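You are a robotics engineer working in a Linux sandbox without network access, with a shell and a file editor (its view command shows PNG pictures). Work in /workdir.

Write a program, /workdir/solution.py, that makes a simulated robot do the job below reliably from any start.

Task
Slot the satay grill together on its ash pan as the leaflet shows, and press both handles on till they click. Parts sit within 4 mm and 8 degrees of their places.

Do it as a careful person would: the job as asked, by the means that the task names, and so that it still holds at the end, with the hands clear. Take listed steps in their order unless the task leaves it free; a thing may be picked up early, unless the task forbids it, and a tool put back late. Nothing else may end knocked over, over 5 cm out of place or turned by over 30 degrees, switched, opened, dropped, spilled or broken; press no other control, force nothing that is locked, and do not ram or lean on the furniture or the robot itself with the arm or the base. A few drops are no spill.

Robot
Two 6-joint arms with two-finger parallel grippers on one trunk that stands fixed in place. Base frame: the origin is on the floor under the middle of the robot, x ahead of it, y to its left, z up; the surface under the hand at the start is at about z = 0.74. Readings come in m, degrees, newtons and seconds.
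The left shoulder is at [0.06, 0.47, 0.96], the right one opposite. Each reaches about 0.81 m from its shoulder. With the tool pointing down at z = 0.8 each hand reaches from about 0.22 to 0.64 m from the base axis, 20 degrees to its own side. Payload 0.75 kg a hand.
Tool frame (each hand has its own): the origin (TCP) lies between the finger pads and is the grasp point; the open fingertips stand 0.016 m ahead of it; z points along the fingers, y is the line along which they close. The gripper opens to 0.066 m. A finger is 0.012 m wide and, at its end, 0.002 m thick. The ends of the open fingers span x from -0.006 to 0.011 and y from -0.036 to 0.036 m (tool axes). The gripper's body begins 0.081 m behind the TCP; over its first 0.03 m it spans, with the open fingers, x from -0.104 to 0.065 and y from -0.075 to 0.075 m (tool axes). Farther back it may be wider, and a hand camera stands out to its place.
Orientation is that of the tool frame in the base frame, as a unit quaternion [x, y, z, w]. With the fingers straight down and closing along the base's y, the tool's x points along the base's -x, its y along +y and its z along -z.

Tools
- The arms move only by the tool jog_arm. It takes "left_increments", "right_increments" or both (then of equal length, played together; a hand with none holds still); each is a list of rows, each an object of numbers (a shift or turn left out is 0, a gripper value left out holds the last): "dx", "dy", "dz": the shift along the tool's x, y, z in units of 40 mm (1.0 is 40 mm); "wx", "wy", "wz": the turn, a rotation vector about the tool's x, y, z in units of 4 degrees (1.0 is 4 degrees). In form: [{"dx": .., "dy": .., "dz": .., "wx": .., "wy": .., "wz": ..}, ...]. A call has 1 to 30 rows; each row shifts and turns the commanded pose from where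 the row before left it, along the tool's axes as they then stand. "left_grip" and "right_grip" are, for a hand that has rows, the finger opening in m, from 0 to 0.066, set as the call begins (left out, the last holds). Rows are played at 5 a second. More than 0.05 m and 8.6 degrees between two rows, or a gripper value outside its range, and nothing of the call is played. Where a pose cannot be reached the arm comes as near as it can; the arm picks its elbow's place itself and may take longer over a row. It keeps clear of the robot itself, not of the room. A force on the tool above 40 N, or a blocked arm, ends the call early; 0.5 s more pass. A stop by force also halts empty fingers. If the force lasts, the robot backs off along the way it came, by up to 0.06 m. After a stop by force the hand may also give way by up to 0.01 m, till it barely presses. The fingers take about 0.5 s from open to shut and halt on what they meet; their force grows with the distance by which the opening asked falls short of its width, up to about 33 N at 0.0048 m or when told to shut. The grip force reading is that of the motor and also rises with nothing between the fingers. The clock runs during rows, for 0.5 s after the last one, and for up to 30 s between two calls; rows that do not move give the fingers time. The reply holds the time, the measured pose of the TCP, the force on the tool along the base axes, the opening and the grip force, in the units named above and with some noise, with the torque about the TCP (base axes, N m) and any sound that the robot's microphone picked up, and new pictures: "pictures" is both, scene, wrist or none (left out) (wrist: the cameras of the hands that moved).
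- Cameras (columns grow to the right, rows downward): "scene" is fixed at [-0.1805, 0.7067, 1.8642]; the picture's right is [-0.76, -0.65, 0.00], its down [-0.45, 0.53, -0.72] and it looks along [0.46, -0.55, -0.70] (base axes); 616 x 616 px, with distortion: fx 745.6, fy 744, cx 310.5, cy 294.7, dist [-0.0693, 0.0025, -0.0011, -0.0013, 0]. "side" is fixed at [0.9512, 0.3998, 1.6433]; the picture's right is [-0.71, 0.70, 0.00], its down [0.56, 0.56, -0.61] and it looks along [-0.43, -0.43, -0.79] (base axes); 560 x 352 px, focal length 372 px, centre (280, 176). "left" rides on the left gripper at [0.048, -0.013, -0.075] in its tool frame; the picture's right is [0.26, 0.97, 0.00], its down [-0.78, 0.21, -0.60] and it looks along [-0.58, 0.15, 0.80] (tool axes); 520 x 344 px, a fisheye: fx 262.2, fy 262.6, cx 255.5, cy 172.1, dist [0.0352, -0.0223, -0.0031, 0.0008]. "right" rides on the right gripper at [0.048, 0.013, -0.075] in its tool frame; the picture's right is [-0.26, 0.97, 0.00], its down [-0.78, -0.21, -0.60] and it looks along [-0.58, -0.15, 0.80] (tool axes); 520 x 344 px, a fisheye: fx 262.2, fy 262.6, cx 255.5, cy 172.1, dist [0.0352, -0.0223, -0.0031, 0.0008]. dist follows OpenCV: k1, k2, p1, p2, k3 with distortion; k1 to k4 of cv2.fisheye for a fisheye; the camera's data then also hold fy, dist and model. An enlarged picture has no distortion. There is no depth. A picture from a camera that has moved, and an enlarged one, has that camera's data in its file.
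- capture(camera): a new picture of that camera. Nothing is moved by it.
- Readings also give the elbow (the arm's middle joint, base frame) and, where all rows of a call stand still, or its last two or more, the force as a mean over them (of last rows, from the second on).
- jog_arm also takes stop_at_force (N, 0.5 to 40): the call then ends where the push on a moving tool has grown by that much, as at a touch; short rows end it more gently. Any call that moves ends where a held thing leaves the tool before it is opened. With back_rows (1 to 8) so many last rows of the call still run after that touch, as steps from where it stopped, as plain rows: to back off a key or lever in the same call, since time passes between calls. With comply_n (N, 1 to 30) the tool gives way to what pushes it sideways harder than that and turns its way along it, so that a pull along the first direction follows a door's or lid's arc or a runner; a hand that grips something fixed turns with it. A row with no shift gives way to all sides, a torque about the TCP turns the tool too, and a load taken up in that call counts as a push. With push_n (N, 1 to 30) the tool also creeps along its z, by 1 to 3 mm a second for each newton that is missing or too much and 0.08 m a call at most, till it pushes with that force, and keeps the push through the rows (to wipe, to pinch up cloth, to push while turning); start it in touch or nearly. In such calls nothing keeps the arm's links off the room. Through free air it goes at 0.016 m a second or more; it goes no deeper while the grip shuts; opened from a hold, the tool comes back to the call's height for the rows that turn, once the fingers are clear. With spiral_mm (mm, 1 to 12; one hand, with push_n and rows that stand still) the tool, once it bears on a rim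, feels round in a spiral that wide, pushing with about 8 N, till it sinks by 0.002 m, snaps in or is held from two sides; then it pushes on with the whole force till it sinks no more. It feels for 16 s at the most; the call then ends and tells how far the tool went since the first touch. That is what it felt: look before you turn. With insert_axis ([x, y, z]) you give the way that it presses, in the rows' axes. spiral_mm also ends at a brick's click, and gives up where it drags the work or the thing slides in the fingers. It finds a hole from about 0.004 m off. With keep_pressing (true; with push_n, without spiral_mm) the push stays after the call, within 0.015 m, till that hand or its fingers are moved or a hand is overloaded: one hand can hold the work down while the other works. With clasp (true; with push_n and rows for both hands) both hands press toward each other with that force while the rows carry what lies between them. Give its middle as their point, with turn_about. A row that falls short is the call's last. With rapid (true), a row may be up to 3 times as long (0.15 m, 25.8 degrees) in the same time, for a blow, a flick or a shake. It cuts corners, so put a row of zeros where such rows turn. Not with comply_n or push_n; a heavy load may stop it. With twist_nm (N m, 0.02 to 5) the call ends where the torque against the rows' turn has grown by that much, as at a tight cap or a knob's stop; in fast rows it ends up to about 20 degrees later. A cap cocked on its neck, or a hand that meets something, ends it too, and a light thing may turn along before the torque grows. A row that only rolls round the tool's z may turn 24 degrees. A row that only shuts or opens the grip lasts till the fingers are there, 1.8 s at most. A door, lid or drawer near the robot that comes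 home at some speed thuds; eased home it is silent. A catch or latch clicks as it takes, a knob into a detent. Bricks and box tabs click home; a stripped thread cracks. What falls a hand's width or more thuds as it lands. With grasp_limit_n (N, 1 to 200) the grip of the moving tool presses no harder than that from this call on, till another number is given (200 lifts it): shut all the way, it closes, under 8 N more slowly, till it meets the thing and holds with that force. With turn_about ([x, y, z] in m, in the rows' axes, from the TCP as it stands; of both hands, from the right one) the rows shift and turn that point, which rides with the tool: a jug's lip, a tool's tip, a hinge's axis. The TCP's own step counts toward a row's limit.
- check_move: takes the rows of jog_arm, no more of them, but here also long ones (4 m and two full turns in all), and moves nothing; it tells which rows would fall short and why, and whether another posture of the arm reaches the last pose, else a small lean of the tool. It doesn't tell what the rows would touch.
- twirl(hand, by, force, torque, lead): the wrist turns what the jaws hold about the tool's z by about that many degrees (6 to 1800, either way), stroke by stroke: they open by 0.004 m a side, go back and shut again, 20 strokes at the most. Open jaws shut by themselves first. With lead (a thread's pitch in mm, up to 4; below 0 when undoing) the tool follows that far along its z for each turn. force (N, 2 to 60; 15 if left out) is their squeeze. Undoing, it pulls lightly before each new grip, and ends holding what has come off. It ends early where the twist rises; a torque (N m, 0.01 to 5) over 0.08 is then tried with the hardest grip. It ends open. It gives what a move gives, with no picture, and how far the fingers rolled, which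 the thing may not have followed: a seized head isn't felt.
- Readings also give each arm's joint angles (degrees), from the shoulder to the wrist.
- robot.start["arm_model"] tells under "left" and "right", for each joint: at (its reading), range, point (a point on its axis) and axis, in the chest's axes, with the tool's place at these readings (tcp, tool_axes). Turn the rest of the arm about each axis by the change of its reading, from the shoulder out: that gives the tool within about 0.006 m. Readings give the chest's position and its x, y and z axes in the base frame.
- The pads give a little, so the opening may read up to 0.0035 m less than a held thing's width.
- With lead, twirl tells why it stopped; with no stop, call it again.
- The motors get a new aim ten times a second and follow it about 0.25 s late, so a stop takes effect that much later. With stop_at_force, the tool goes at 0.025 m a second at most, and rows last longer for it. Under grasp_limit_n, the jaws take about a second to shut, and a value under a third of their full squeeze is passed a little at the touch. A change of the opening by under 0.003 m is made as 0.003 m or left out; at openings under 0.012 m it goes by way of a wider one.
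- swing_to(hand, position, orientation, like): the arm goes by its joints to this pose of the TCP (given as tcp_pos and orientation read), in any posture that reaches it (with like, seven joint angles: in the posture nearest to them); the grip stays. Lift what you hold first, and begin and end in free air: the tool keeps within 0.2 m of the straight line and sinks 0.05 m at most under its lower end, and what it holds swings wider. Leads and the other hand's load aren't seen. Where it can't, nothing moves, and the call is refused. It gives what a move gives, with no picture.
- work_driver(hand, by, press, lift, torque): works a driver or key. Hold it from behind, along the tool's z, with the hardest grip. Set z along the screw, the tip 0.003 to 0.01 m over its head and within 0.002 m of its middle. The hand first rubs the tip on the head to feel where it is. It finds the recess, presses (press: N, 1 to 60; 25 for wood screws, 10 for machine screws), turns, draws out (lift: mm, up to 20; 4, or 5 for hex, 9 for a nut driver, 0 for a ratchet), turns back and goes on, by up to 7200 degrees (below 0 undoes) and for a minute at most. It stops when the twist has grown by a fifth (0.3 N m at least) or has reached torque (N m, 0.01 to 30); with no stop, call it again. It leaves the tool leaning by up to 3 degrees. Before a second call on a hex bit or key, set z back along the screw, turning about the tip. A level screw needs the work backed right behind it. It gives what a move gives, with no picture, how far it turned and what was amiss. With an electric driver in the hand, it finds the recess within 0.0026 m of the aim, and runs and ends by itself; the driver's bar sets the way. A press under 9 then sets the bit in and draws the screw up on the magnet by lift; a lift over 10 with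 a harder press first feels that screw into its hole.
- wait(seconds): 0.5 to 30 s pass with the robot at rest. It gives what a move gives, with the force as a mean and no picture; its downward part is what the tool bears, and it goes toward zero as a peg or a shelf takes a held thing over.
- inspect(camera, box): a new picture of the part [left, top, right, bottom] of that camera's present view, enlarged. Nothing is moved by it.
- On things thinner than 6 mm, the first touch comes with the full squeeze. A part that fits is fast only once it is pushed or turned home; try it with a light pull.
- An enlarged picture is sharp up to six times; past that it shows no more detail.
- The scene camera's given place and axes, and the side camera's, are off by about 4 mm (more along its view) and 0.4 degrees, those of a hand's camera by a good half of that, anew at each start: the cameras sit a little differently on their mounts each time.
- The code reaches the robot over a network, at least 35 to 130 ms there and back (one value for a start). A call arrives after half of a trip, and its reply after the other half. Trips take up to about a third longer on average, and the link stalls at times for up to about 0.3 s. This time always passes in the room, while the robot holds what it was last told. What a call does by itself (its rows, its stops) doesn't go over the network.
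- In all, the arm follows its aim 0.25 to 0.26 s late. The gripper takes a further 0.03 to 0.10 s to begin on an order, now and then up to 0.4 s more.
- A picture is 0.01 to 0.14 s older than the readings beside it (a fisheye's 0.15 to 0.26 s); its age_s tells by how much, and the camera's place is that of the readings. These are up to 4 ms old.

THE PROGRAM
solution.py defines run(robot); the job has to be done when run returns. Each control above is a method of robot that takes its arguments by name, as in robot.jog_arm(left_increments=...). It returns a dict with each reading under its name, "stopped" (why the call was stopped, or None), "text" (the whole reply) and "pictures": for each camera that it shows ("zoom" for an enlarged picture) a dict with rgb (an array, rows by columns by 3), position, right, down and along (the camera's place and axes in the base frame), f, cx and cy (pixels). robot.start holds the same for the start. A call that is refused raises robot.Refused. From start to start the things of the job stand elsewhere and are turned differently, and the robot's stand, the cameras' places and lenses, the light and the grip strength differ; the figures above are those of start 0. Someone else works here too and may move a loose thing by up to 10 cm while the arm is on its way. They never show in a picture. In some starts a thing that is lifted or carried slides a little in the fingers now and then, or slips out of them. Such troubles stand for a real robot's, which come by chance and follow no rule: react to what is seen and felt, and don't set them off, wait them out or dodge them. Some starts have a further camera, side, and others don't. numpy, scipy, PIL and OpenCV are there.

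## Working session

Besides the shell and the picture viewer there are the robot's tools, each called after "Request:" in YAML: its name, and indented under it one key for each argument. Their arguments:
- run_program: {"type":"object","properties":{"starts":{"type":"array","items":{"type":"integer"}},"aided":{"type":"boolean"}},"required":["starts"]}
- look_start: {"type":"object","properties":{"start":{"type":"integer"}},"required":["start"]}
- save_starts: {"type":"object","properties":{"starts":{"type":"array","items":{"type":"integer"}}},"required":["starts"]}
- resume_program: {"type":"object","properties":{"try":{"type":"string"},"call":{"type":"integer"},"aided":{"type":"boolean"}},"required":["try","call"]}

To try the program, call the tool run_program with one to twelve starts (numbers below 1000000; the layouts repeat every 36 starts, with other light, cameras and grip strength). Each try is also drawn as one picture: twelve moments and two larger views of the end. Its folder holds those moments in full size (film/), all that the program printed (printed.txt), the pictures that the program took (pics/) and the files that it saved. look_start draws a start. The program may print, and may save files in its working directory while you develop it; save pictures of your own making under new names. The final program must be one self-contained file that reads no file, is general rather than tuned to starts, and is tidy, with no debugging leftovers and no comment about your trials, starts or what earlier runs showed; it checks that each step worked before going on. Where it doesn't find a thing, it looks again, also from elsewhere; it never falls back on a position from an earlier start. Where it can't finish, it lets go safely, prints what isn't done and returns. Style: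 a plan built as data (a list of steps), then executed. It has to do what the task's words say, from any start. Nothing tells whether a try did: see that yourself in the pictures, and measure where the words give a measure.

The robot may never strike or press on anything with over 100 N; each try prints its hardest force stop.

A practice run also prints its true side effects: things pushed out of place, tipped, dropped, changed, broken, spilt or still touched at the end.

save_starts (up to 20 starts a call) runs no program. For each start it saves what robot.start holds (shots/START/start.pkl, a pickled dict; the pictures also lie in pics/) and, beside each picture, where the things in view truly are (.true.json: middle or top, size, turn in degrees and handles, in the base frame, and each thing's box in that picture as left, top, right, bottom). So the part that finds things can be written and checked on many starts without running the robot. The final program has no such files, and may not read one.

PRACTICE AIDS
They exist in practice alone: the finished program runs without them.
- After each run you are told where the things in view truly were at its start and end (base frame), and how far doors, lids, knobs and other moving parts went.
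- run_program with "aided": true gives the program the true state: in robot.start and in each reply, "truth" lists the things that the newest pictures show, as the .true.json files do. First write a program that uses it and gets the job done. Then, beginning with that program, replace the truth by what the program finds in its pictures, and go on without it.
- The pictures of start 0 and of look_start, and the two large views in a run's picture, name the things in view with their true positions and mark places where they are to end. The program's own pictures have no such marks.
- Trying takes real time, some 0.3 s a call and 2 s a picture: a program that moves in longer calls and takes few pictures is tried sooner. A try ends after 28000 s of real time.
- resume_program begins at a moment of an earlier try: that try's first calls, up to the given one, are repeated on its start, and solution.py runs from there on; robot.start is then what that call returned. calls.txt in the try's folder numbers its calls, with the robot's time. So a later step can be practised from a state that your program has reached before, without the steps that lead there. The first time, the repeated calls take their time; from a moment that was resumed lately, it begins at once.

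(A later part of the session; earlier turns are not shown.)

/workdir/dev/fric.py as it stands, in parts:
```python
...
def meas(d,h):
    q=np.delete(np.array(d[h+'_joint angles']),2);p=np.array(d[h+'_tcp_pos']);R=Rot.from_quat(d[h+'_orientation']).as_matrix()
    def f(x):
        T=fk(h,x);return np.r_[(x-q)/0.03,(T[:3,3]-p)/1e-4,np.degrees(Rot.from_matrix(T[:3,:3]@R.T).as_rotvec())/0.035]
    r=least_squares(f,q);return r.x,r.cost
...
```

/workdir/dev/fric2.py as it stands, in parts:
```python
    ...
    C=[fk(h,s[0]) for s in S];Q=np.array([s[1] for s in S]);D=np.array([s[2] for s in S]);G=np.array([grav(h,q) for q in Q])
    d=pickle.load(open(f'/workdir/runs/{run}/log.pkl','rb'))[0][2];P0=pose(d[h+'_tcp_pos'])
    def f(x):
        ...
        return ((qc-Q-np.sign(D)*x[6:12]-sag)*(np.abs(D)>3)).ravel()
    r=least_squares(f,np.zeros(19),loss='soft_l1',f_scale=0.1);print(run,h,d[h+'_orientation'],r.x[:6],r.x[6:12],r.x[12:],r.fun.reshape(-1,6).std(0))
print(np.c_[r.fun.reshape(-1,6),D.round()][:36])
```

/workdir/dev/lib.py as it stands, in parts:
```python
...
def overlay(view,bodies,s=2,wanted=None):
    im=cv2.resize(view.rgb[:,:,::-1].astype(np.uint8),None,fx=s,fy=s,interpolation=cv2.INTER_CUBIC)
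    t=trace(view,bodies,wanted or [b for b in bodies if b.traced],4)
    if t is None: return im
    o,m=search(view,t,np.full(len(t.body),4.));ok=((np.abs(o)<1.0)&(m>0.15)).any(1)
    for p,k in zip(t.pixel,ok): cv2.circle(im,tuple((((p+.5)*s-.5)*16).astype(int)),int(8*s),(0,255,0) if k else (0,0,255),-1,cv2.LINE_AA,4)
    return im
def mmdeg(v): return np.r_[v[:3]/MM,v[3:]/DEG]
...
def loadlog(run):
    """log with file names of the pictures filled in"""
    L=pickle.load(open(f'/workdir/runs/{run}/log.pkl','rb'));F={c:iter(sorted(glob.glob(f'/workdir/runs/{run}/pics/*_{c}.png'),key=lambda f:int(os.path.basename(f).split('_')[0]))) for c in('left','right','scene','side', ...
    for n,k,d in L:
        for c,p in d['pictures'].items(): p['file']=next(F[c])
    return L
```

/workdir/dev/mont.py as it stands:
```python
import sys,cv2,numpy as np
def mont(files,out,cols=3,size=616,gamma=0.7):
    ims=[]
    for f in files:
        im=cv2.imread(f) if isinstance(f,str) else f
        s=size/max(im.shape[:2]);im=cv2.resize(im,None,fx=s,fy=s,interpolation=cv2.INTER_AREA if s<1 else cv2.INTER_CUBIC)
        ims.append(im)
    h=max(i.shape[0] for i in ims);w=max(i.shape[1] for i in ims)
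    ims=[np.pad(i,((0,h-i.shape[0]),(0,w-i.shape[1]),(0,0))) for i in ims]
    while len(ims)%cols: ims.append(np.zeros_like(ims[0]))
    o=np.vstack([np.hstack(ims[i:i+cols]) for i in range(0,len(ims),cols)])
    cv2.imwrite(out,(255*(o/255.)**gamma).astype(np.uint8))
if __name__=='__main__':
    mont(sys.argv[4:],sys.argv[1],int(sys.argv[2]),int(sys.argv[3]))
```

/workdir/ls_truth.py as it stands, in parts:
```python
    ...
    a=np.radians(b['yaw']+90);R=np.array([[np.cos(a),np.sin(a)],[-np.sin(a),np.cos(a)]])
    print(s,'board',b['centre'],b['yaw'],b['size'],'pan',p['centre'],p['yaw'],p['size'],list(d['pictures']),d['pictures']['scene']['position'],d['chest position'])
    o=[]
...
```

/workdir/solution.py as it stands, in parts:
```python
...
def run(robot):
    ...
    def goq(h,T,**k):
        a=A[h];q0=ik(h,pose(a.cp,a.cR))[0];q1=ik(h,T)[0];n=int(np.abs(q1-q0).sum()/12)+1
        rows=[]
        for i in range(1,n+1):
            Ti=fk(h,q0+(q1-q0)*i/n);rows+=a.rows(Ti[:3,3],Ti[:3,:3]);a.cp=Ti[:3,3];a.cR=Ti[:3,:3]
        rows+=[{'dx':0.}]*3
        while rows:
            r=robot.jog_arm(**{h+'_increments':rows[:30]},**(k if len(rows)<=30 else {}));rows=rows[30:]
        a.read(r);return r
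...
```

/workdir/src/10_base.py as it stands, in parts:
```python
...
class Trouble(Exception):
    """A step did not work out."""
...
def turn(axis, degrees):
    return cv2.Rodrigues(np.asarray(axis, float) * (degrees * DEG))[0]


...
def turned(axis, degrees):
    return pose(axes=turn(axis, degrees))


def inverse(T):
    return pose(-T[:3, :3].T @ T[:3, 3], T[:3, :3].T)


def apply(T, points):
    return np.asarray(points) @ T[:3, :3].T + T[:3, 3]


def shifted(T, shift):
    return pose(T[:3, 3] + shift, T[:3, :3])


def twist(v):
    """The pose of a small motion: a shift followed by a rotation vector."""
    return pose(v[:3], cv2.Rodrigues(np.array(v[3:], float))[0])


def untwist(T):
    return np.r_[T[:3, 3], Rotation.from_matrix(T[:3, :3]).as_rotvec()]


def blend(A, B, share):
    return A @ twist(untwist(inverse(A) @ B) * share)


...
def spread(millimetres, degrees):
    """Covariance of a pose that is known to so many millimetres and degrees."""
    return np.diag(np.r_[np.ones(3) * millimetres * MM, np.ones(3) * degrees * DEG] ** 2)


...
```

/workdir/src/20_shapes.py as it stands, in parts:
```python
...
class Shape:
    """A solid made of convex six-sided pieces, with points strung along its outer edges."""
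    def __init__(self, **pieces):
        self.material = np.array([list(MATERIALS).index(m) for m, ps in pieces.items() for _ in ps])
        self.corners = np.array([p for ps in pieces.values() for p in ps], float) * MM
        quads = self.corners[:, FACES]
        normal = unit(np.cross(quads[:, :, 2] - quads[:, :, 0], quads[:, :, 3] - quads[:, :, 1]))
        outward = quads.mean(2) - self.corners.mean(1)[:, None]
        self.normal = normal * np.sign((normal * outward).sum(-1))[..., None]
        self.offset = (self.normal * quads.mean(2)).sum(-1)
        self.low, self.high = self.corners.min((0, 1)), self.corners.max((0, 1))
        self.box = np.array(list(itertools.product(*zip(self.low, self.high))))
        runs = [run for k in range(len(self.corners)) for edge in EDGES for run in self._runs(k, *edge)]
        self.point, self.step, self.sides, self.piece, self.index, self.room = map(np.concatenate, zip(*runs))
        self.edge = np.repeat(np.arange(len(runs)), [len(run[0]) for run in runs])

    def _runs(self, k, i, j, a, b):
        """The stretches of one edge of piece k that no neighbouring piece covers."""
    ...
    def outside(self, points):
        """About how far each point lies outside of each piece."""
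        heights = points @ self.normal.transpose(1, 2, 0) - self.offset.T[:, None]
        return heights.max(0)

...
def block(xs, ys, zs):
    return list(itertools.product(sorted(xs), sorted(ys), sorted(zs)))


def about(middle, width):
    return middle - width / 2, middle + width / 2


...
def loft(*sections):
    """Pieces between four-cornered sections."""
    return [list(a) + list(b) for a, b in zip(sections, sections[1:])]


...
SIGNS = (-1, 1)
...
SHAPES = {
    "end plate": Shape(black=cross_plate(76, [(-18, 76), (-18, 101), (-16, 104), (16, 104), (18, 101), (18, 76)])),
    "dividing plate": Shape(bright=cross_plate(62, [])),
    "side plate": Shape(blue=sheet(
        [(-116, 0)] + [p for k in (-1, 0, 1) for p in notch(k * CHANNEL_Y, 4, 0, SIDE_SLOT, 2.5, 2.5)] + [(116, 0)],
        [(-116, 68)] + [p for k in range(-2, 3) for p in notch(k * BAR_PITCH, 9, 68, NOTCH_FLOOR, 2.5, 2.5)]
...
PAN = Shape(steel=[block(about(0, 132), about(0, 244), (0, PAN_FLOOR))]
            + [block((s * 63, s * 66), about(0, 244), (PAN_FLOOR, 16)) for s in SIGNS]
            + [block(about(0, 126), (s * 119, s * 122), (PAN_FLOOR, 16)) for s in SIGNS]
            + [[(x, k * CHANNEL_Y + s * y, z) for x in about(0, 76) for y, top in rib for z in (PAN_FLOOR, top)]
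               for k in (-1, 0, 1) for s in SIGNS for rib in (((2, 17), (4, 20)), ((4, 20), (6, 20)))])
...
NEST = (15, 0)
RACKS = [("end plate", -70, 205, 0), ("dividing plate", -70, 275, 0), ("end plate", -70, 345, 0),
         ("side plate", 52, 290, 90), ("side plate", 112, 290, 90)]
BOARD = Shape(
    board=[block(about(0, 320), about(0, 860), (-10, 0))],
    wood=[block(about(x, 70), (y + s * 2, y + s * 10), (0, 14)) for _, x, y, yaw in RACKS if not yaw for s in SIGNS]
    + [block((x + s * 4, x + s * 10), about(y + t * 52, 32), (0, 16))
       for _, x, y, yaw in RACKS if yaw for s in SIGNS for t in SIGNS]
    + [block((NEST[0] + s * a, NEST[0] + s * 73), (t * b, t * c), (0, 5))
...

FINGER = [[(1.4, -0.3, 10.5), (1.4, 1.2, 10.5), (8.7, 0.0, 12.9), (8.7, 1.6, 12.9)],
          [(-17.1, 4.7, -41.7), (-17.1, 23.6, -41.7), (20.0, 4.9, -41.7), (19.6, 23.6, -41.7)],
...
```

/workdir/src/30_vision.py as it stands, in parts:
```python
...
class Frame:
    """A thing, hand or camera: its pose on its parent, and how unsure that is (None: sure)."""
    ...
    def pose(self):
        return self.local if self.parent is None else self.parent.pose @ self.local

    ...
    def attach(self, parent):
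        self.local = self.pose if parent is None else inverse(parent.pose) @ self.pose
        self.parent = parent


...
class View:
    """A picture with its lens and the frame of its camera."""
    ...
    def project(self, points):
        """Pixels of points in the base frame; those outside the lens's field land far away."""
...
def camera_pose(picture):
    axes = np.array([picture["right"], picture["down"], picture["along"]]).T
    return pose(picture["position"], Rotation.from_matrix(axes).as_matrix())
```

View /workdir/v/a.png

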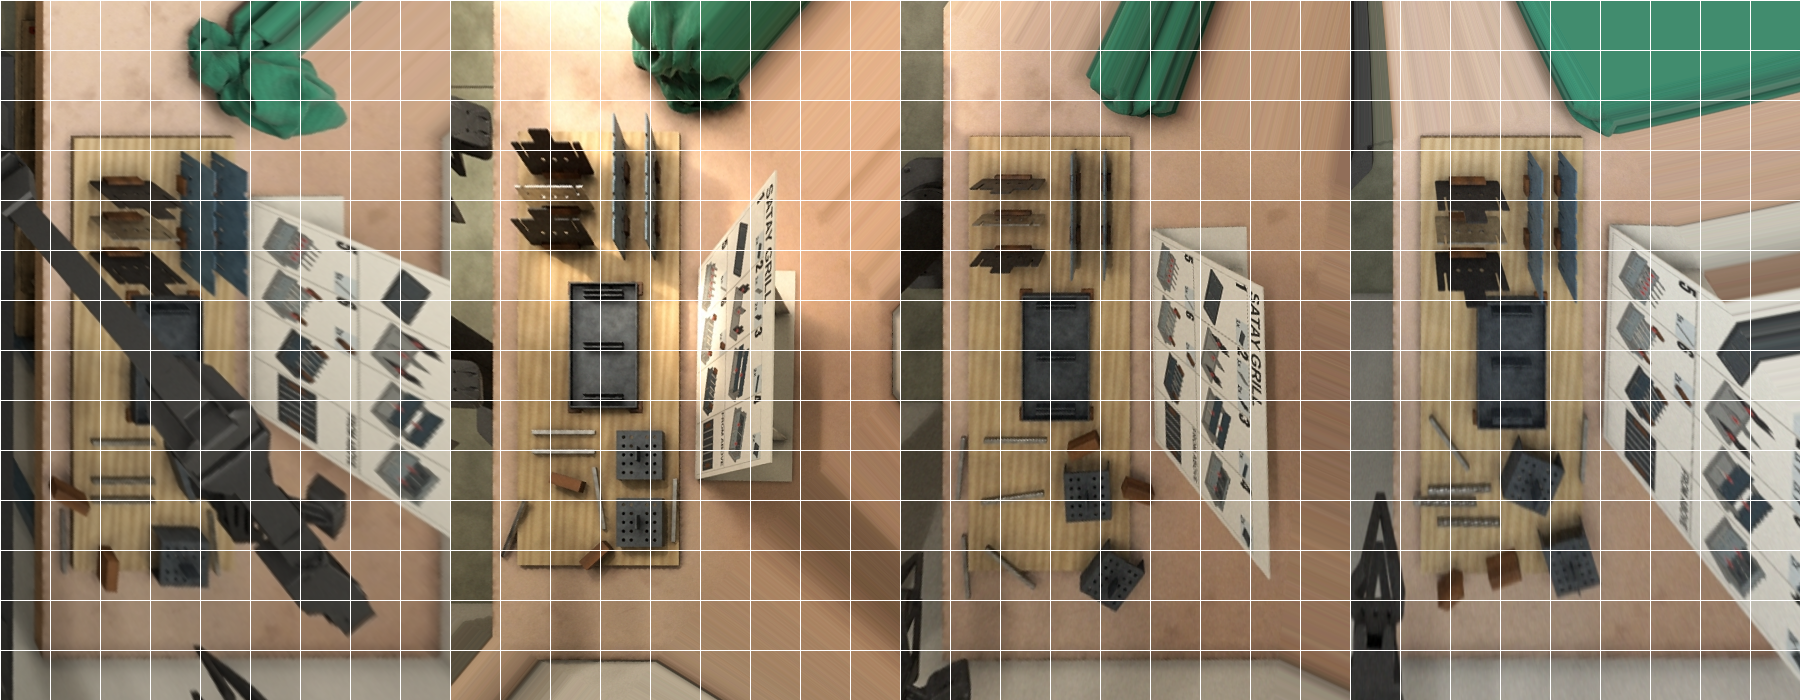

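```bash
cd /workdir
python3 - <<'EOF'
s=open('src/20_shapes.py').read()
s=s[:s.index('FINGER = ')]+'''TABLE = Shape(table=[block((-215, 570), (-610, 900), (-40, -10))])
# Room that is left to the leaflet behind the board and to the things at the table's left end.
KEEP_OUT = Shape(unknown=[block((50, 400), (460, 900), (-10, 130)),
                          [(x, y, z) for z, front in ((-10, 188), (280, 320)) for x in (front, 420) for y in about(0, 640)]])

# The robot: a finger from its tip back, the gripper's body in the tool frame, and the arm's links.
FINGER = [[(-2.4, 0.4, 17), (-2.4, 1.9, 17), (8.45, -0.05, 16.05), (8.45, 2, 16.05)]] + [
    [(x, y, z) for x in xs for y in (inner, 27.5)] for xs, inner, z in
    [((-22.4, 19.8), 5.8, -41.7), ((-24.6, 28.5), 5.5, -47), ((-27.5, 29), 6.5, -58), ((-22, 21.5), 7, -65), ((-21, 21), 7, -82)]]
FINGER_TIPS = {s: Shape(robot=np.array(loft(*FINGER[:2])) * (1, s, 1)) for s in SIGNS}
FINGER_ROOTS = {s: Shape(robot=np.array(loft(*FINGER[1:])) * (1, s, 1)) for s in SIGNS}
PALM = Shape(robot=[block((-22, 22), (-76, 76), (-110, -81)), block((-35, 30), (-28, 28), (-222, -110)),
                    block((22, 68), (-27, 27), (-104, -76)), block((-108, -35), (-42, 42), (-136, -92))])
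FOREARM = Shape(robot=[block((-33, 33), (-33, 33), (-30, 320))])
UPPER_ARM = Shape(robot=[block((-25, 25), (-35, 35), (0, 270)), block((-25, 80), (-35, 35), (270, 325))])


'''
s=s.replace('''        self.edge = np.repeat(np.arange(len(runs)), [len(run[0]) for run in runs])
''','''        self.edge = np.repeat(np.arange(len(runs)), [len(run[0]) for run in runs])
        self.skin = self.point[(self.index % 5 == 0) | (self.room <= 1)]
''')
open('src/20_shapes.py','w').write(s)
EOF
cat > src/40_arm.py <<'EOF'
# ------------------------------------------------------------------------------- arms

UPPER_ARM_END, FOREARM_LENGTH, HAND_LENGTH = np.array([0.0595, 0, 0.3]), 0.3, 0.1997
JOINT_RANGE = np.array([(-60, 110), (-60, 68), (20, 160), (-150, 150), (10, 123), (-172, 172)])
FULL_REACH, WIDE_OPEN = 0.603, 0.066
RESTING = np.array([15.0, -10, 100, 0, 85, 15])


class Servo:
    """Learns by how much each soft joint stays behind its command, from friction and from weight.

    The state is: the error of the commanded pose (6), the friction (6), a drifting rest (6), the sag (4).
    """

    def __init__(self):
        self.state = np.r_[np.zeros(6), 0.16, 1.05, 0.42, 0.17, 0.22, 0.21, np.zeros(6), 3.0, 2.0, 0.9, 3.0]
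        self.doubt = block_diag(spread((2, 2, 10), (1, 1, 0.2)), np.diag(np.r_[
            0.04, 0.15, 0.1, 0.06, 0.06, 0.06, np.full(6, 0.05), 0.6, 2.0, 0.6, 3.0] ** 2))

    @staticmethod
    def terms(q, ways):
        """The matrix that gives command minus angle from the state, for joints that move these ways."""
        slant = np.sin(np.cumsum([q[1] + 11, q[2] - 11, q[4] * np.cos(q[3] * DEG)]) * DEG) * (-0.3, -0.3, -0.1)
        sag = np.zeros((6, 4))
        sag[[1, 1, 2, 4], range(4)] = slant[0] + slant[1], slant[2], slant[1], slant[2]
        return np.hstack([np.zeros((6, 6)), np.diag(ways), np.eye(6), sag])

    def lead(self, q, ways):
        return self.terms(q, ways) @ self.state

    def unsettle(self, degrees):
        self.doubt[12:18, 12:18] += np.diag(np.ones(6) * np.square(degrees))

    def lose_command(self):
        self.doubt[:6], self.doubt[:, :6] = 0, 0
        self.doubt[:6, :6] = spread(8, 1)

    def learn(self, terms, lead):
        """Take in a measured lead; gives the correction of the commanded pose."""
        gain = self.doubt @ terms.T @ np.linalg.inv(terms @ self.doubt @ terms.T + 0.035 ** 2 * np.eye(len(lead)))
        self.state += gain @ (lead - terms @ self.state)
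        self.doubt -= gain @ terms @ self.doubt
        correction = twist(self.state[:6])
        self.state[:6] = 0
        return correction


class Arm:
    """One arm: its kinematics, their calibration by its camera, and its moves."""

    def __init__(self, robot, name):
        self.robot, self.name, self.side = robot, name, 1 if name == "left" else -1
        start = robot.start
        self.shoulder = np.add(start["chest position"], start["arm_model"][name]["point"][1]).round(3)
        self.errors, self.sightings, self.trim = np.zeros(18), [], pose()
        self.error_prior = block_diag(np.diag(np.square([1.3, 0.6, 0.8, 3.5, 2, 2.5])), spread((12, 12, 5), 0.3), spread(0.7, 0.2))
        self.error_doubt = self.error_prior
        self.hand = Frame(pose(), shape=PALM, traced=False)
        self.tips = [Frame(pose(), self.hand, FINGER_TIPS[s]) for s in SIGNS]
        self.gripper = [self.hand] + self.tips + [Frame(pose(), tip, FINGER_ROOTS[s], traced=False)
                                                  for s, tip in zip(SIGNS, self.tips)]
        self.links = [Frame(pose(), shape=shape, traced=False) for shape in (UPPER_ARM, FOREARM)]
        self.held, self.servo, self.ways = None, Servo(), np.zeros(6)
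        self.read(start)
        self.command = self.chain(self.joints)[-1]
        self.anchor = pose(self.command[:3, 3])
        self.camera = Frame(inverse(self.command) @ camera_pose(start["pictures"][name]), self.hand)

    # Kinematics, as the motors have them and as they truly are.

    def chain(self, q):
        upper = turn(Z, -self.side * q[0]) @ turn(Y, q[1])
        lower = upper @ turn(Y, q[2]) @ turn(Z, -self.side * q[3])
        hand = lower @ turn(Y, q[4]) @ turn(Z, -self.side * q[5])
        elbow = self.shoulder + upper @ UPPER_ARM_END
        tcp = elbow + FOREARM_LENGTH * lower[:, 2] + HAND_LENGTH * hand[:, 2]
        return pose(self.shoulder, upper), pose(elbow, lower), pose(tcp, hand)

    def solve(self, T):
        wrist = T[:3, 3] - HAND_LENGTH * T[:3, 2] - self.shoulder
        a, b, c = np.linalg.norm(UPPER_ARM_END), FOREARM_LENGTH, np.linalg.norm(wrist)
        crook = np.arctan2(UPPER_ARM_END[0], UPPER_ARM_END[2]) / DEG
        rise, bend = np.arccos(np.clip([(a * a + c * c - b * b) / (2 * a * c), (c * c - a * a - b * b) / (2 * a * b)], -1, 1)) / DEG
        heading, pitch = np.arctan2(wrist[1], wrist[0]) / DEG, np.arccos(wrist[2] / c) / DEG - rise
        M = (turn(Z, heading) @ turn(Y, pitch + bend)).T @ T[:3, :3]
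        return np.array([-self.side * heading, pitch - crook, bend + crook, -self.side * np.arctan2(M[1, 2], M[0, 2]) / DEG,
                         np.arccos(np.clip(M[2, 2], -1, 1)) / DEG, -self.side * np.arctan2(M[2, 1], -M[2, 0]) / DEG])

    def stand(self, errors):
        return pose(self.shoulder) @ twist(errors[6:12]) @ pose(-self.shoulder)

    def modelled(self, q, errors):
        return self.stand(errors) @ self.chain(q + errors[:6])[-1] @ twist(errors[12:])

    def motor_pose(self, T):
        return inverse(self.trim @ self.stand(self.errors)) @ T @ inverse(twist(self.errors[12:]))

    def joints_for(self, T):
        return self.solve(self.motor_pose(T)) - self.errors[:6]

    def stretch(self, T):
        """Distance from the shoulder to the wrist with the tool at T."""
        return np.linalg.norm(apply(self.motor_pose(T), -HAND_LENGTH * Z) - self.shoulder)

    def strain(self, T):
        """How awkward it is to hold the tool at T; inf where the arm cannot."""
        stretch = self.stretch(T)
        if stretch > FULL_REACH - 4 * MM:
            return np.inf
        q = self.joints_for(T)
        room = np.minimum(q - JOINT_RANGE[:, 0], JOINT_RANGE[:, 1] - q).min()
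        return np.inf if room < 3 else (max(stretch - 0.565, 0) / 0.02) ** 3 + (max(15 - room, 0) / 12) ** 2

    def posture(self, q, opening):
        """Set the arm's frames to these joint angles and this opening of the fingers."""
        for link, T in zip(self.links, self.chain(q + self.errors[:6])):
            link.local = self.stand(self.errors) @ T
        self.hand.local = self.trim @ self.modelled(q, self.errors)
        for s, tip in zip(SIGNS, self.tips):
            tip.local = pose(Y * s * opening / 2)

    def sensitivity(self, q):
        back = inverse(self.modelled(q, self.errors))
        moves = np.array([back @ self.modelled(q, self.errors + 1e-6 * e) for e in np.eye(len(self.errors))])
        return moves[:, [0, 1, 2, 2, 0, 1], [3, 3, 3, 1, 2, 0]].T / 1e-6

    def doubt(self):
        J = self.sensitivity(self.joints)
        return J @ self.error_doubt @ J.T + spread(0.8, 0.15)

    def calibrate(self):
        """Take the hand's pose as it was just seen, and fit the arm's errors to all such sightings."""
        self.sightings = self.sightings[:10] + self.sightings[10:][-25:] + [(self.joints, self.hand.local, self.hand.doubt)]
        for _ in range(3 if len(self.sightings) < 6 else 1):
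            total = np.linalg.inv(self.error_prior)
            pull = -total @ self.errors
            for q, seen, doubt in self.sightings:
                J, miss = self.sensitivity(q), untwist(inverse(self.modelled(q, self.errors)) @ seen)
                weight = np.linalg.inv(doubt + spread(0.5, 0.08))
                if len(self.sightings) >= 6:
                    weight /= np.sqrt(1 + miss @ weight @ miss / 12)
                total, pull = total + J.T @ weight @ J, pull + J.T @ weight @ miss
            self.error_doubt = np.linalg.inv(total)
            self.errors = self.errors + self.error_doubt @ pull

    def believe_sighting(self):
        """Let small moves from here on start from the hand's pose as it was just seen."""
        self.trim = self.hand.local @ inverse(self.modelled(self.joints, self.errors))

    # Readings and moves.

    def read(self, reply):
        """Take the joint angles from a reply, sharpened by the tool's pose, which is read more finely."""
        q = np.delete(reply[self.name + "_joint angles"], 2).astype(float)
        told = pose(reply[self.name + "_tcp_pos"], Rotation.from_quat(reply[self.name + "_orientation"]).as_matrix())
        back = inverse(self.chain(q)[-1])
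        J = np.array([untwist(back @ self.chain(q + 0.01 * e)[-1]) / 0.01 for e in np.eye(6)]).T
        weight = np.linalg.inv(spread(0.12, 0.04))
        self.joints = q + np.linalg.solve(J.T @ weight @ J + np.eye(6) / 0.035 ** 2, J.T @ weight @ untwist(back @ told))
        self.opening, self.reply = reply[self.name + "_width"], reply
        self.posture(self.joints, self.opening)

    def send(self, commands, **options):
        """Play commanded joint angles, one for each row. Gives the reason if the robot stopped."""
        rows, poses = [], [self.command]
        for q in commands:
            start, goal = poses[-1], self.chain(q)[-1]
            count = int(max(np.divide(gap(start, goal), (0.048, 8.3)))) + 1
            for k in range(count):
                poses.append(blend(start, goal, (k + 1) / count))
                step = untwist(inverse(poses[-2]) @ poses[-1]) / np.repeat([0.04, 4 * DEG], 3)
                rows.append(dict(zip(("dx", "dy", "dz", "wx", "wy", "wz"), step.round(7).tolist())))
        if "grip" in options:
            options[self.name + "_grip"] = float(options.pop("grip"))
        for first in range(0, len(rows), 30):
            self.read(self.robot.jog_arm(**{self.name + "_increments": rows[first:first + 30]}, **options))
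            if self.reply["stopped"]:
                self.command = self.chain(self.joints)[-1]
                self.anchor = pose(self.command[:3, 3])
                self.servo.lose_command()
                return self.reply["stopped"]
        self.command = poses[-1]
        return None

    def follow(self, path, free=True, **options):
        """Run through joint angles, one set for each row, leading each joint by what it stays behind.

        In free air, the outcome teaches the servo model.
        """
        before, commands, ways = self.joints, [], np.zeros(6)
        for q, last in zip(path, [before, *path]):
            ways = np.clip(ways + (q - last) / 0.03, -1, 1)
            commands.append(q + self.servo.lead(q, ways))
        stopped = self.send(commands + commands[-1:], **options)
        self.servo.unsettle(0.02 + 0.02 * np.sqrt(np.abs(self.joints - before)))
        if free and not stopped:
            terms, commanded = self.servo.terms(self.joints, ways), self.solve(self.command)
            for k, e in enumerate(np.eye(6) * 1e-5):
                terms[:, k] = (commanded - self.solve(self.anchor @ twist(e) @ inverse(self.anchor) @ self.command)) / 1e-5
            moved = self.joints - before
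            telling = (np.abs(ways) == 1) & ((np.abs(moved) > 0.06) | ((path[-1] - self.joints) * ways > 0.04))
            correction = self.servo.learn(terms[telling], (commanded - self.joints)[telling])
            self.command = self.anchor @ correction @ inverse(self.anchor) @ self.command
        return stopped

    def rest(self, rows=1, **options):
        """Command the joints to where they are, so that they neither creep nor push."""
        return self.send([self.joints + self.servo.lead(self.joints, np.zeros(6))] * rows, **options)

    def line(self, goal, pace):
        """Joint angles along the straight way to a pose, at about pace metres a row."""
        start = self.hand.pose
        distance, angle = gap(start, goal)
        return [self.joints_for(blend(start, goal, share)) for share in eased(max(distance, angle / 200) / pace)]


def eased(rows):
    """Shares of a way for a move of about so many rows that starts and ends gently."""
    count = int(np.ceil(rows + min(rows, 2)))
    speed = np.minimum(np.minimum(np.arange(count) + 1, (count - 0.6 - np.arange(count)) * 0.8), 2)
    return np.cumsum(speed) / speed.sum() if count else np.ones(1)


def clearance(movers, others, enough=0.03):
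    """The least distance between two sets of bodies, looked at up to enough."""
    least = enough
    others = [(b.shape, b.pose) for b in others]
    boxes = np.array([apply(T, shape.box) for shape, T in others])
    lows, highs = boxes.min(1), boxes.max(1)
    for mover in movers:
        T = mover.pose
        box = apply(T, mover.shape.box)
        for k in np.flatnonzero(np.maximum(lows - box.max(0), box.min(0) - highs).max(1) < least):
            between = inverse(others[k][1]) @ T
            for one, other, M in ((mover.shape, others[k][0], between), (others[k][0], mover.shape, inverse(between))):
                points = apply(M, one.skin)
                points = points[((points > other.low - enough) & (points < other.high + enough)).all(1)]
                least = min(least, other.outside(points).min(initial=enough))
    return least


EOF
cat > src/50_cell.py <<'EOF'
# --------------------------------------------------------------------- the work place

def tool_pose(place, heading=0, lean=0, spin=0):
    """The tool pointing down, leant forward towards a heading, and spun about its own axis."""
    return pose(place, turn(Z, heading) @ turn(Y, 180 - lean) @ turn(Z, spin))


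class Cell:
    """The robot, the things in front of it, and the means to look at them and to move among them."""

    def __init__(self, robot):
        self.robot = robot
        self.arms = [Arm(robot, name) for name in HANDS]
        self.cameras = {name: Frame(camera_pose(picture), doubt=spread(5, 0.4))
                        for name, picture in robot.start["pictures"].items() if name not in HANDS}
        self.fixed_cameras = list(self.cameras)
        self.cameras.update({arm.name: arm.camera for arm in self.arms})
        self.lenses = {name: View(robot.start["pictures"][name], frame) for name, frame in self.cameras.items()}
        self.board = Frame(pose(), shape=BOARD)
        self.pan = Frame(pose((*np.multiply(NEST, MM), 0)), self.board, PAN)
        self.table, self.keep_out = (Frame(pose(), self.board, shape, traced=False) for shape in (TABLE, KEEP_OUT))
        self.parts = [Frame(pose((x * MM, y * MM, 0), turn(Z, yaw)), self.board, SHAPES[kind], kind=kind)
                      for kind, x, y, yaw in RACKS]

    def other(self, arm):
        return self.arms[1 - self.arms.index(arm)]

    def things(self):
        return [self.board, self.pan, self.table, self.keep_out] + self.parts

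    def bodies(self):
        return self.things() + [body for arm in self.arms for body in arm.gripper + arm.links]

    # Pictures.

    def picture(self, camera):
        return View(self.robot.capture(camera=camera)["pictures"][camera], self.cameras[camera])

    def close_up(self, camera, centre, radius):
        """An enlarged picture of the ball around centre, cut from inside the camera's view."""
        lens = self.lenses[camera]
        half = lens.focal[0] * np.arctan(radius / np.linalg.norm(centre - lens.frame.pose[:3, 3]))
        half = np.clip(half, lens.size[0] / 12, lens.size[1] * (0.42 if lens.fisheye else 0.49))
        room = lens.size / 2 * (np.array([0.75, 0.9]) if lens.fisheye else 1) - half
        middle = np.clip(lens.project(centre), lens.size / 2 - room, lens.size / 2 + room)
        box = np.r_[middle - half, middle + half].astype(int).tolist()
        return View(self.robot.inspect(camera=camera, box=box)["pictures"]["zoom"], lens.frame)

    # Calibration.

    def find_board(self):
        """Find the board in the fixed cameras, then set those cameras right by it."""
        views, found = [self.picture(name) for name in self.fixed_cameras], []
        for x, y, yaw in itertools.product(np.arange(0.40, 0.65, 0.04), np.arange(-0.18, 0.16, 0.04), (0,)):
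            self.board.local, self.board.doubt = pose((x, y, 0.75), turn(Z, yaw)), spread((15, 15, 1), (0.2, 0.2, 2))
            found.append((fit(views[:1], self.bodies(), [self.board], guesses=4), self.board.local))
        best = max(found, key=lambda f: f[0])[1]
        self.board.local = pose((*best[:2, 3], 0.75), turn(Z, np.arctan2(best[1, 0], best[0, 0]) / DEG))
        for name, view in zip(self.fixed_cameras, views):
            view.frame.doubt = spread(10, 0.6)
            fit([view], self.bodies(), [view.frame], self.things(), guesses=30)
        if views[0].match < 0.4:
            raise Trouble("the kitting board is not in sight")
        for name, view in zip(self.fixed_cameras, views):
            closer = [self.close_up(name, apply(self.board.pose, (0, y, 0.02)), 0.2) for y in (-0.28, 0, 0.28)]
            view.frame.doubt = spread(4, 0.2)
            fit(closer, self.bodies(), [view.frame], self.things())
            log('fixed camera', name, [(round(v.seen), round(v.match, 2)) for v in [view] + closer])

    def calibrate(self, arm):
        """Learn the camera's seat from the fingers, and the arm's errors from views of the board."""
        shots = []
        for y, height, heading, lean, spin, opening in SURVEY:
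            place = apply(self.board.pose, (-0.08, arm.side * y, height))
            tries = (tool_pose(place + share * (arm.shoulder - place) * (1, 1, 0), -arm.side * heading, lean, -arm.side * spin)
                     for share in np.arange(0, 0.5, 0.02))
            self.travel(arm, arm.joints_for(next(T for T in tries if arm.stretch(T) < 0.57)), grip=opening)
            shots.append((arm.joints, arm.opening, self.picture(arm.name)))
        arm.camera.doubt = spread(2, 0.25)
        for q, opening, view in shots * 2:
            arm.posture(q, opening)
            arm.camera.doubt = arm.camera.doubt + spread(0.1, 0.005)
            fit([view], arm.gripper, [arm.camera])
        log('mount', arm.name, arm.camera.local[:3, 3] / MM, [round(v.match, 2) for _, _, v in shots])

        def sight(shot):
            arm.joints, opening, view = shot
            arm.posture(arm.joints, opening)
            arm.hand.doubt = arm.doubt() + spread(1.5, 0.3)
            return fit([view], self.bodies(), [arm.hand], self.things(), guesses=60, rounds=5)

        for shot in sorted(shots, key=sight, reverse=True):
            sight(shot)
            log('  sight', round(shot[2].seen), round(shot[2].match, 2), mmdeg(untwist(inverse(arm.modelled(arm.joints, arm.errors)) @ arm.hand.local)))
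            if shot[2].match > 0.55:
                arm.calibrate()
        arm.read(arm.reply)
        log('errors', arm.errors[:6], mmdeg(arm.errors[6:12]), mmdeg(arm.errors[12:]))
        if len(arm.sightings) < 3:
            raise Trouble(f"the {arm.name} hand's camera does not make out the board")

    # Moving among the things.

    def room(self, arm, q, opening=None, ignore=(), enough=0.03):
        """The clearance that the arm and its load would have at these joint angles."""
        other = self.other(arm)
        movers = arm.gripper + arm.links + ([arm.held] if arm.held else [])
        arm.posture(q, arm.opening if opening is None else opening)
        least = clearance([b for b in movers if b not in ignore],
                          [b for b in self.things() + other.gripper + other.links if b not in movers and b not in ignore], enough)
        arm.posture(arm.joints, arm.opening)
        return least

    def route(self, arm, goal, ignore=(), margin=0.025):
        """Rows of joint angles that lead to the goal clear of everything, or None."""
        ends = [(arm.chain(q)[-1], self.room(arm, q, ignore=ignore)) for q in (arm.joints, goal)]
        if ends[1][1] < 0:
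            return None

        def leg(a, b):
            marks = [arm.chain(a + (b - a) * share)[-1] for share in np.linspace(0, 1, 7)]
            rows = 6 * max(max(np.divide(gap(A, B), (0.042, 7.5))) for A, B in zip(marks, marks[1:]))
            return [a + (b - a) * share for share in eased(rows)] if rows > 1e-6 else []

        def clear(q):
            T = arm.chain(q)[-1]
            needed = min([margin] + [room - MM + 0.1 * max(gap(T, end)[0] - 0.03, 0) for end, room in ends])
            return self.room(arm, q, ignore=ignore, enough=margin + MM) >= needed

        lifts = sorted(itertools.product((0, 7, 15, 28), repeat=2), key=sum)
        up = np.array([0, -1, 0, 0, 0.3, 0])
        detours = [[arm.joints + up * a, goal + up * b] for a, b in lifts]
        detours += [[a, np.r_[RESTING[:5], (a[5] + b[5]) / 2], b] for a, b in detours]
        for stations in detours:
            stations = [arm.joints, *np.clip(stations, *JOINT_RANGE.T), goal]
            path = [q for a, b in zip(stations, stations[1:]) for q in leg(a, b)] or [goal]
            if all(clear(q) and clear((q + last) / 2) for q, last in zip(path, [arm.joints] + path)):
                return path
        return None

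    def travel(self, arm, goal, **options):
        """Go to joint angles through free air; the other arm makes way if it has to."""
        for _ in range(4):
            path = self.route(arm, goal)
            other = self.other(arm)
            if path is None and np.abs(other.joints - RESTING)[:3].max() > 5:
                other.follow(self.route(other, np.r_[RESTING[:5], other.joints[5]]) or [other.joints])
                path = self.route(arm, goal)
            if path is None:
                raise Trouble(f"the {arm.name} arm finds no free way")
            stopped = arm.follow(path, **options)
            log('travel', arm.name, len(path), 'err', arm.joints - goal, stopped or '')
            if not stopped:
                return
        raise Trouble(f"the {arm.name} arm is held up")

    def glide(self, arm, goal, pace=0.012, within=0.5 * MM, point=(0, 0, 0), **options):
        """Move straight through free air till a point that rides with the tool is where it should be."""
        for k in range(5):
            stopped = arm.follow(arm.line(goal, pace), **options)
            miss = gap(arm.hand.pose @ pose(point), goal @ pose(point))
            if miss[0] < within and miss[1] < 500 * within:
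                break
        log('glide', arm.name, k + 1, 'miss %.2f mm %.2f deg' % (miss[0] / MM, miss[1]), stopped or '')


# Hand poses for the calibration: along the board, height, heading, lean, spin and opening.
SURVEY = [(0.25, 0.22, 0, 0, 0, 0.066), (0.22, 0.20, 45, 5, 45, 0.04), (0.14, 0.20, 85, 30, 100, 0.02),
          (0.05, 0.20, 50, 40, 150, 0.066), (0.08, 0.19, 0, 30, 70, 0.03), (0.06, 0.19, 30, 10, -10, 0.066)]


EOF
cat > dev/devrun.py <<'EOF'
# dev wrapper: exec'd after lib; logging + recording
_t0=time.time();_R=[None]
def log(*a):
    r=_R[0];print(f'[{len(r.log)-1 if r else 0} {time.time()-_t0:.0f}s]',*a,flush=True)
class Rec:
    def __init__(s,robot):
        s.r=robot;s.log=[('start',{},s.strip(robot.start))];s.start=robot.start;s.Refused=robot.Refused;_R[0]=s
    def strip(s,r):
        d=dict(r);d['pictures']={k:{a:b for a,b in v.items() if a!='rgb'} for k,v in r.get('pictures',{}).items()};return d
    def __getattr__(s,n):
        if n.startswith('__'): raise AttributeError(n)
        f=getattr(s.r,n)
        def g(**k):
            t=time.time();r=f(**k);d=s.strip(r);d['wall']=time.time()-t;s.log.append((n,k,d));return r
        return g
    def save(s): pickle.dump(s.log,open('log.pkl','wb'))
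def snap(name,views,bodies,wanted=None):
    if _R[0] is None: return
    ims=[overlay(v,bodies,1.25,wanted) for v in views];mont(ims,f'o{len(_R[0].log)-1:04d}_{name}.jpg'.replace(' ','_'),len(ims),650,0.75)
def wrap(main):
    def run(robot):
        import traceback
        r=Rec(robot)
        try: main(r)
        except Exception: traceback.print_exc(file=sys.stdout)
        r.save();print('\n'*3000)
    return run
EOF
echo "exec(open('/workdir/dev/devrun.py').read())" >> dev/lib.py
cat > dev/e4.py <<'EOF'
import sys;sys.path.insert(0,'/workdir/dev')
from lib import *
def main(robot):
    c=Cell(robot);L,R=c.arms;c.board.local=pose((0.5,0,0.75))
    for a in c.arms: c.travel(a,RESTING)
    c.find_board();log(c.board.local[:3,3])
    for a in c.arms: c.calibrate(a);c.travel(a,RESTING)
    c.travel(R,R.joints_for(tool_pose(apply(c.pan.pose,(-0.13,-0.05,0.17)),55,25)))
    def look(name,p):
        ctr=apply(p.pose,(0,0,0.04));vs=[c.picture('left'),c.close_up('right',ctr,0.13),c.close_up('scene',ctr,0.13)]
        for a in c.arms:a.hand.doubt=a.doubt()
        p.doubt=spread(3,3);T0=p.local;H0=L.hand.local;fit(vs,c.bodies(),[L.hand,R.hand,p],guesses=40)
        log(name,'w',L.opening,L.reply['left_finger_force'],L.reply['left_force'],'inhand',mmdeg(untwist(inverse(G)@inverse(p.pose)@L.hand.pose)),'hand',mmdeg(untwist(inverse(H0)@L.hand.local)),round(p.seen),round(p.match,2));snap(name,vs,c.bodies());L.believe_sighting()
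    for p,G,seat in((c.parts[0],tool_pose((0,0,0.094),0,20),pose((0,0.1,0.004))),(c.parts[3],tool_pose((0.018,0,0.058),180,30),None)):
        T=p.pose@G;log('strain',L.strain(T))
        c.travel(L,L.joints_for(T@pose(-0.045*Z)),grip=0.03);c.glide(L,T);L.rest(2);look('open',p)
        L.rest(5,grip=0);p.attach(L.hand);L.held=p;look('closed',p);log(L.reply['text'])
        c.glide(L,shifted(T,0.04*Z));L.rest(3);look('lifted',p)
        H=pose(apply(c.pan.pose,(-0.08,0.12,0.2)),T[:3,:3]);c.travel(L,L.joints_for(H));look('hover',p)
        for ax,an in((X,12),(X,-12),(Y,-30),(Y,0)):
            c.glide(L,H@turned(ax,an),0.03,0.003);look(f'tilt{an}',p)
        S=c.pan.pose@seat if seat is not None else c.board.pose@pose((0.052,0.29,0),turn(Z,90))
        c.travel(L,L.joints_for(shifted(S,0.035*Z)@inverse(p.local)));L.rest();look('above',p)
        c.glide(L,shifted(S,0.021*Z)@inverse(p.local),point=p.local[:3,3]);L.rest();look('near',p);log('rel',mmdeg(untwist(inverse(S)@p.pose)))
        for z in (14,8,2,-3,-10,-20):
            L.follow(L.line(shifted(S,z*MM*Z)@inverse(p.local),0.003),free=False);log(z,mmdeg(untwist(inverse(S)@p.pose)),L.reply['left_force'])
        L.rest(2);look('down',p);L.rest(3,grip=0.02);p.attach(c.board);L.held=None;c.glide(L,L.hand.pose@pose(-0.04*Z));look('released',p);log('rel',mmdeg(untwist(inverse(S)@p.pose)))
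run=wrap(main)
EOF
cp dev/e4.py solution.py
cd dev; python3 - <<'EOF'
from lib import *
class Fake:
    def __init__(s,k): s.start=pickle.load(open(f'../shots/{k}/start.pkl','rb'))
    def capture(s,camera): return s.start
    def inspect(s,camera,box): return {'pictures':{'zoom':s.start['pictures'][camera]}}
for k in (0,3,7,15):
    t=time.time();c=Cell(Fake(k));c.find_board();print(c.board.local[:3,3]*1e3,time.time()-t)
    for arm in c.arms if k==3 else []:
        for y, height, heading, lean, spin, opening in SURVEY:
            place = apply(c.board.pose, (-0.08, arm.side * y, height))
            tries = (tool_pose(place + share * (arm.shoulder - place) * (1, 1, 0), -arm.side * heading, lean, -arm.side * spin) for share in np.arange(0, 0.5, 0.02))
            q=arm.joints_for(next(T for T in tries if arm.stretch(T) < 0.57));t=time.time();r=c.route(arm,q);print(q,r and len(r),round(time.time()-t,2))
EOF
```

```text
[0 3s] fixed camera scene [(100, 0.93), (99, 0.95), (99, 0.95), (99, 0.95)]
[0 3s] fixed camera side [(56, 0.88), (56, 0.87), (56, 0.87), (56, 0.87)]
[504.94 -34.01 750.  ] 3.0914292335510254
[0 7s] fixed camera scene [(172, 0.96), (173, 0.96), (173, 0.96), (173, 0.96)]
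[0 7s] fixed camera side [(53, 0.9), (54, 0.92), (54, 0.92), (54, 0.92)]
[558.09 -27.48 750.  ] 3.758678913116455
[30.67 26.53 69.62 -0.   83.85 30.67] 7 0.01
[33.21 26.93 72.97  1.06 75.21 32.98] 7 0.01
[32.25 27.93 76.4  27.51 59.5  36.48] 8 0.02
[ 46.16  29.16  78.3    4.58  32.69 143.2 ] 17 0.03
[ 52.71  37.3   62.23 -26.33  63.76 131.01] 14 0.02
[47.36 39.34 54.03 -3.05 77.09  7.79] 8 0.01
[24.68 21.33 77.89 -0.   80.77 24.68] 6 0.01
[27.34 21.48 81.7   1.59 72.06 26.91] 6 0.01
[26.35 22.81 84.75 29.75 59.38 28.89] 8 0.02
[ 41.21  22.13  89.89  11.75  28.82 132.92] 18 0.03
[ 48.69  28.2   77.93 -26.9   56.11 130.38] 14 0.02
[43.24 38.57 55.4  -2.35 76.3   3.6 ] 9 0.02
[0 10s] fixed camera scene [(89, 0.94), (89, 0.95), (89, 0.95), (89, 0.95)]
[0 10s] fixed camera side [(54, 0.87), (53, 0.89), (53, 0.89), (53, 0.89)]
[459.81 -65.44 750.  ] 2.5791501998901367
[0 12s] fixed camera scene [(54, 0.96), (56, 0.98), (56, 0.98), (56, 0.98)]
[0 12s] fixed camera side [(53, 0.85), (53, 0.86), (53, 0.86), (53, 0.86)]
[468.85 -29.67 750.  ] 2.2419466972351074
```

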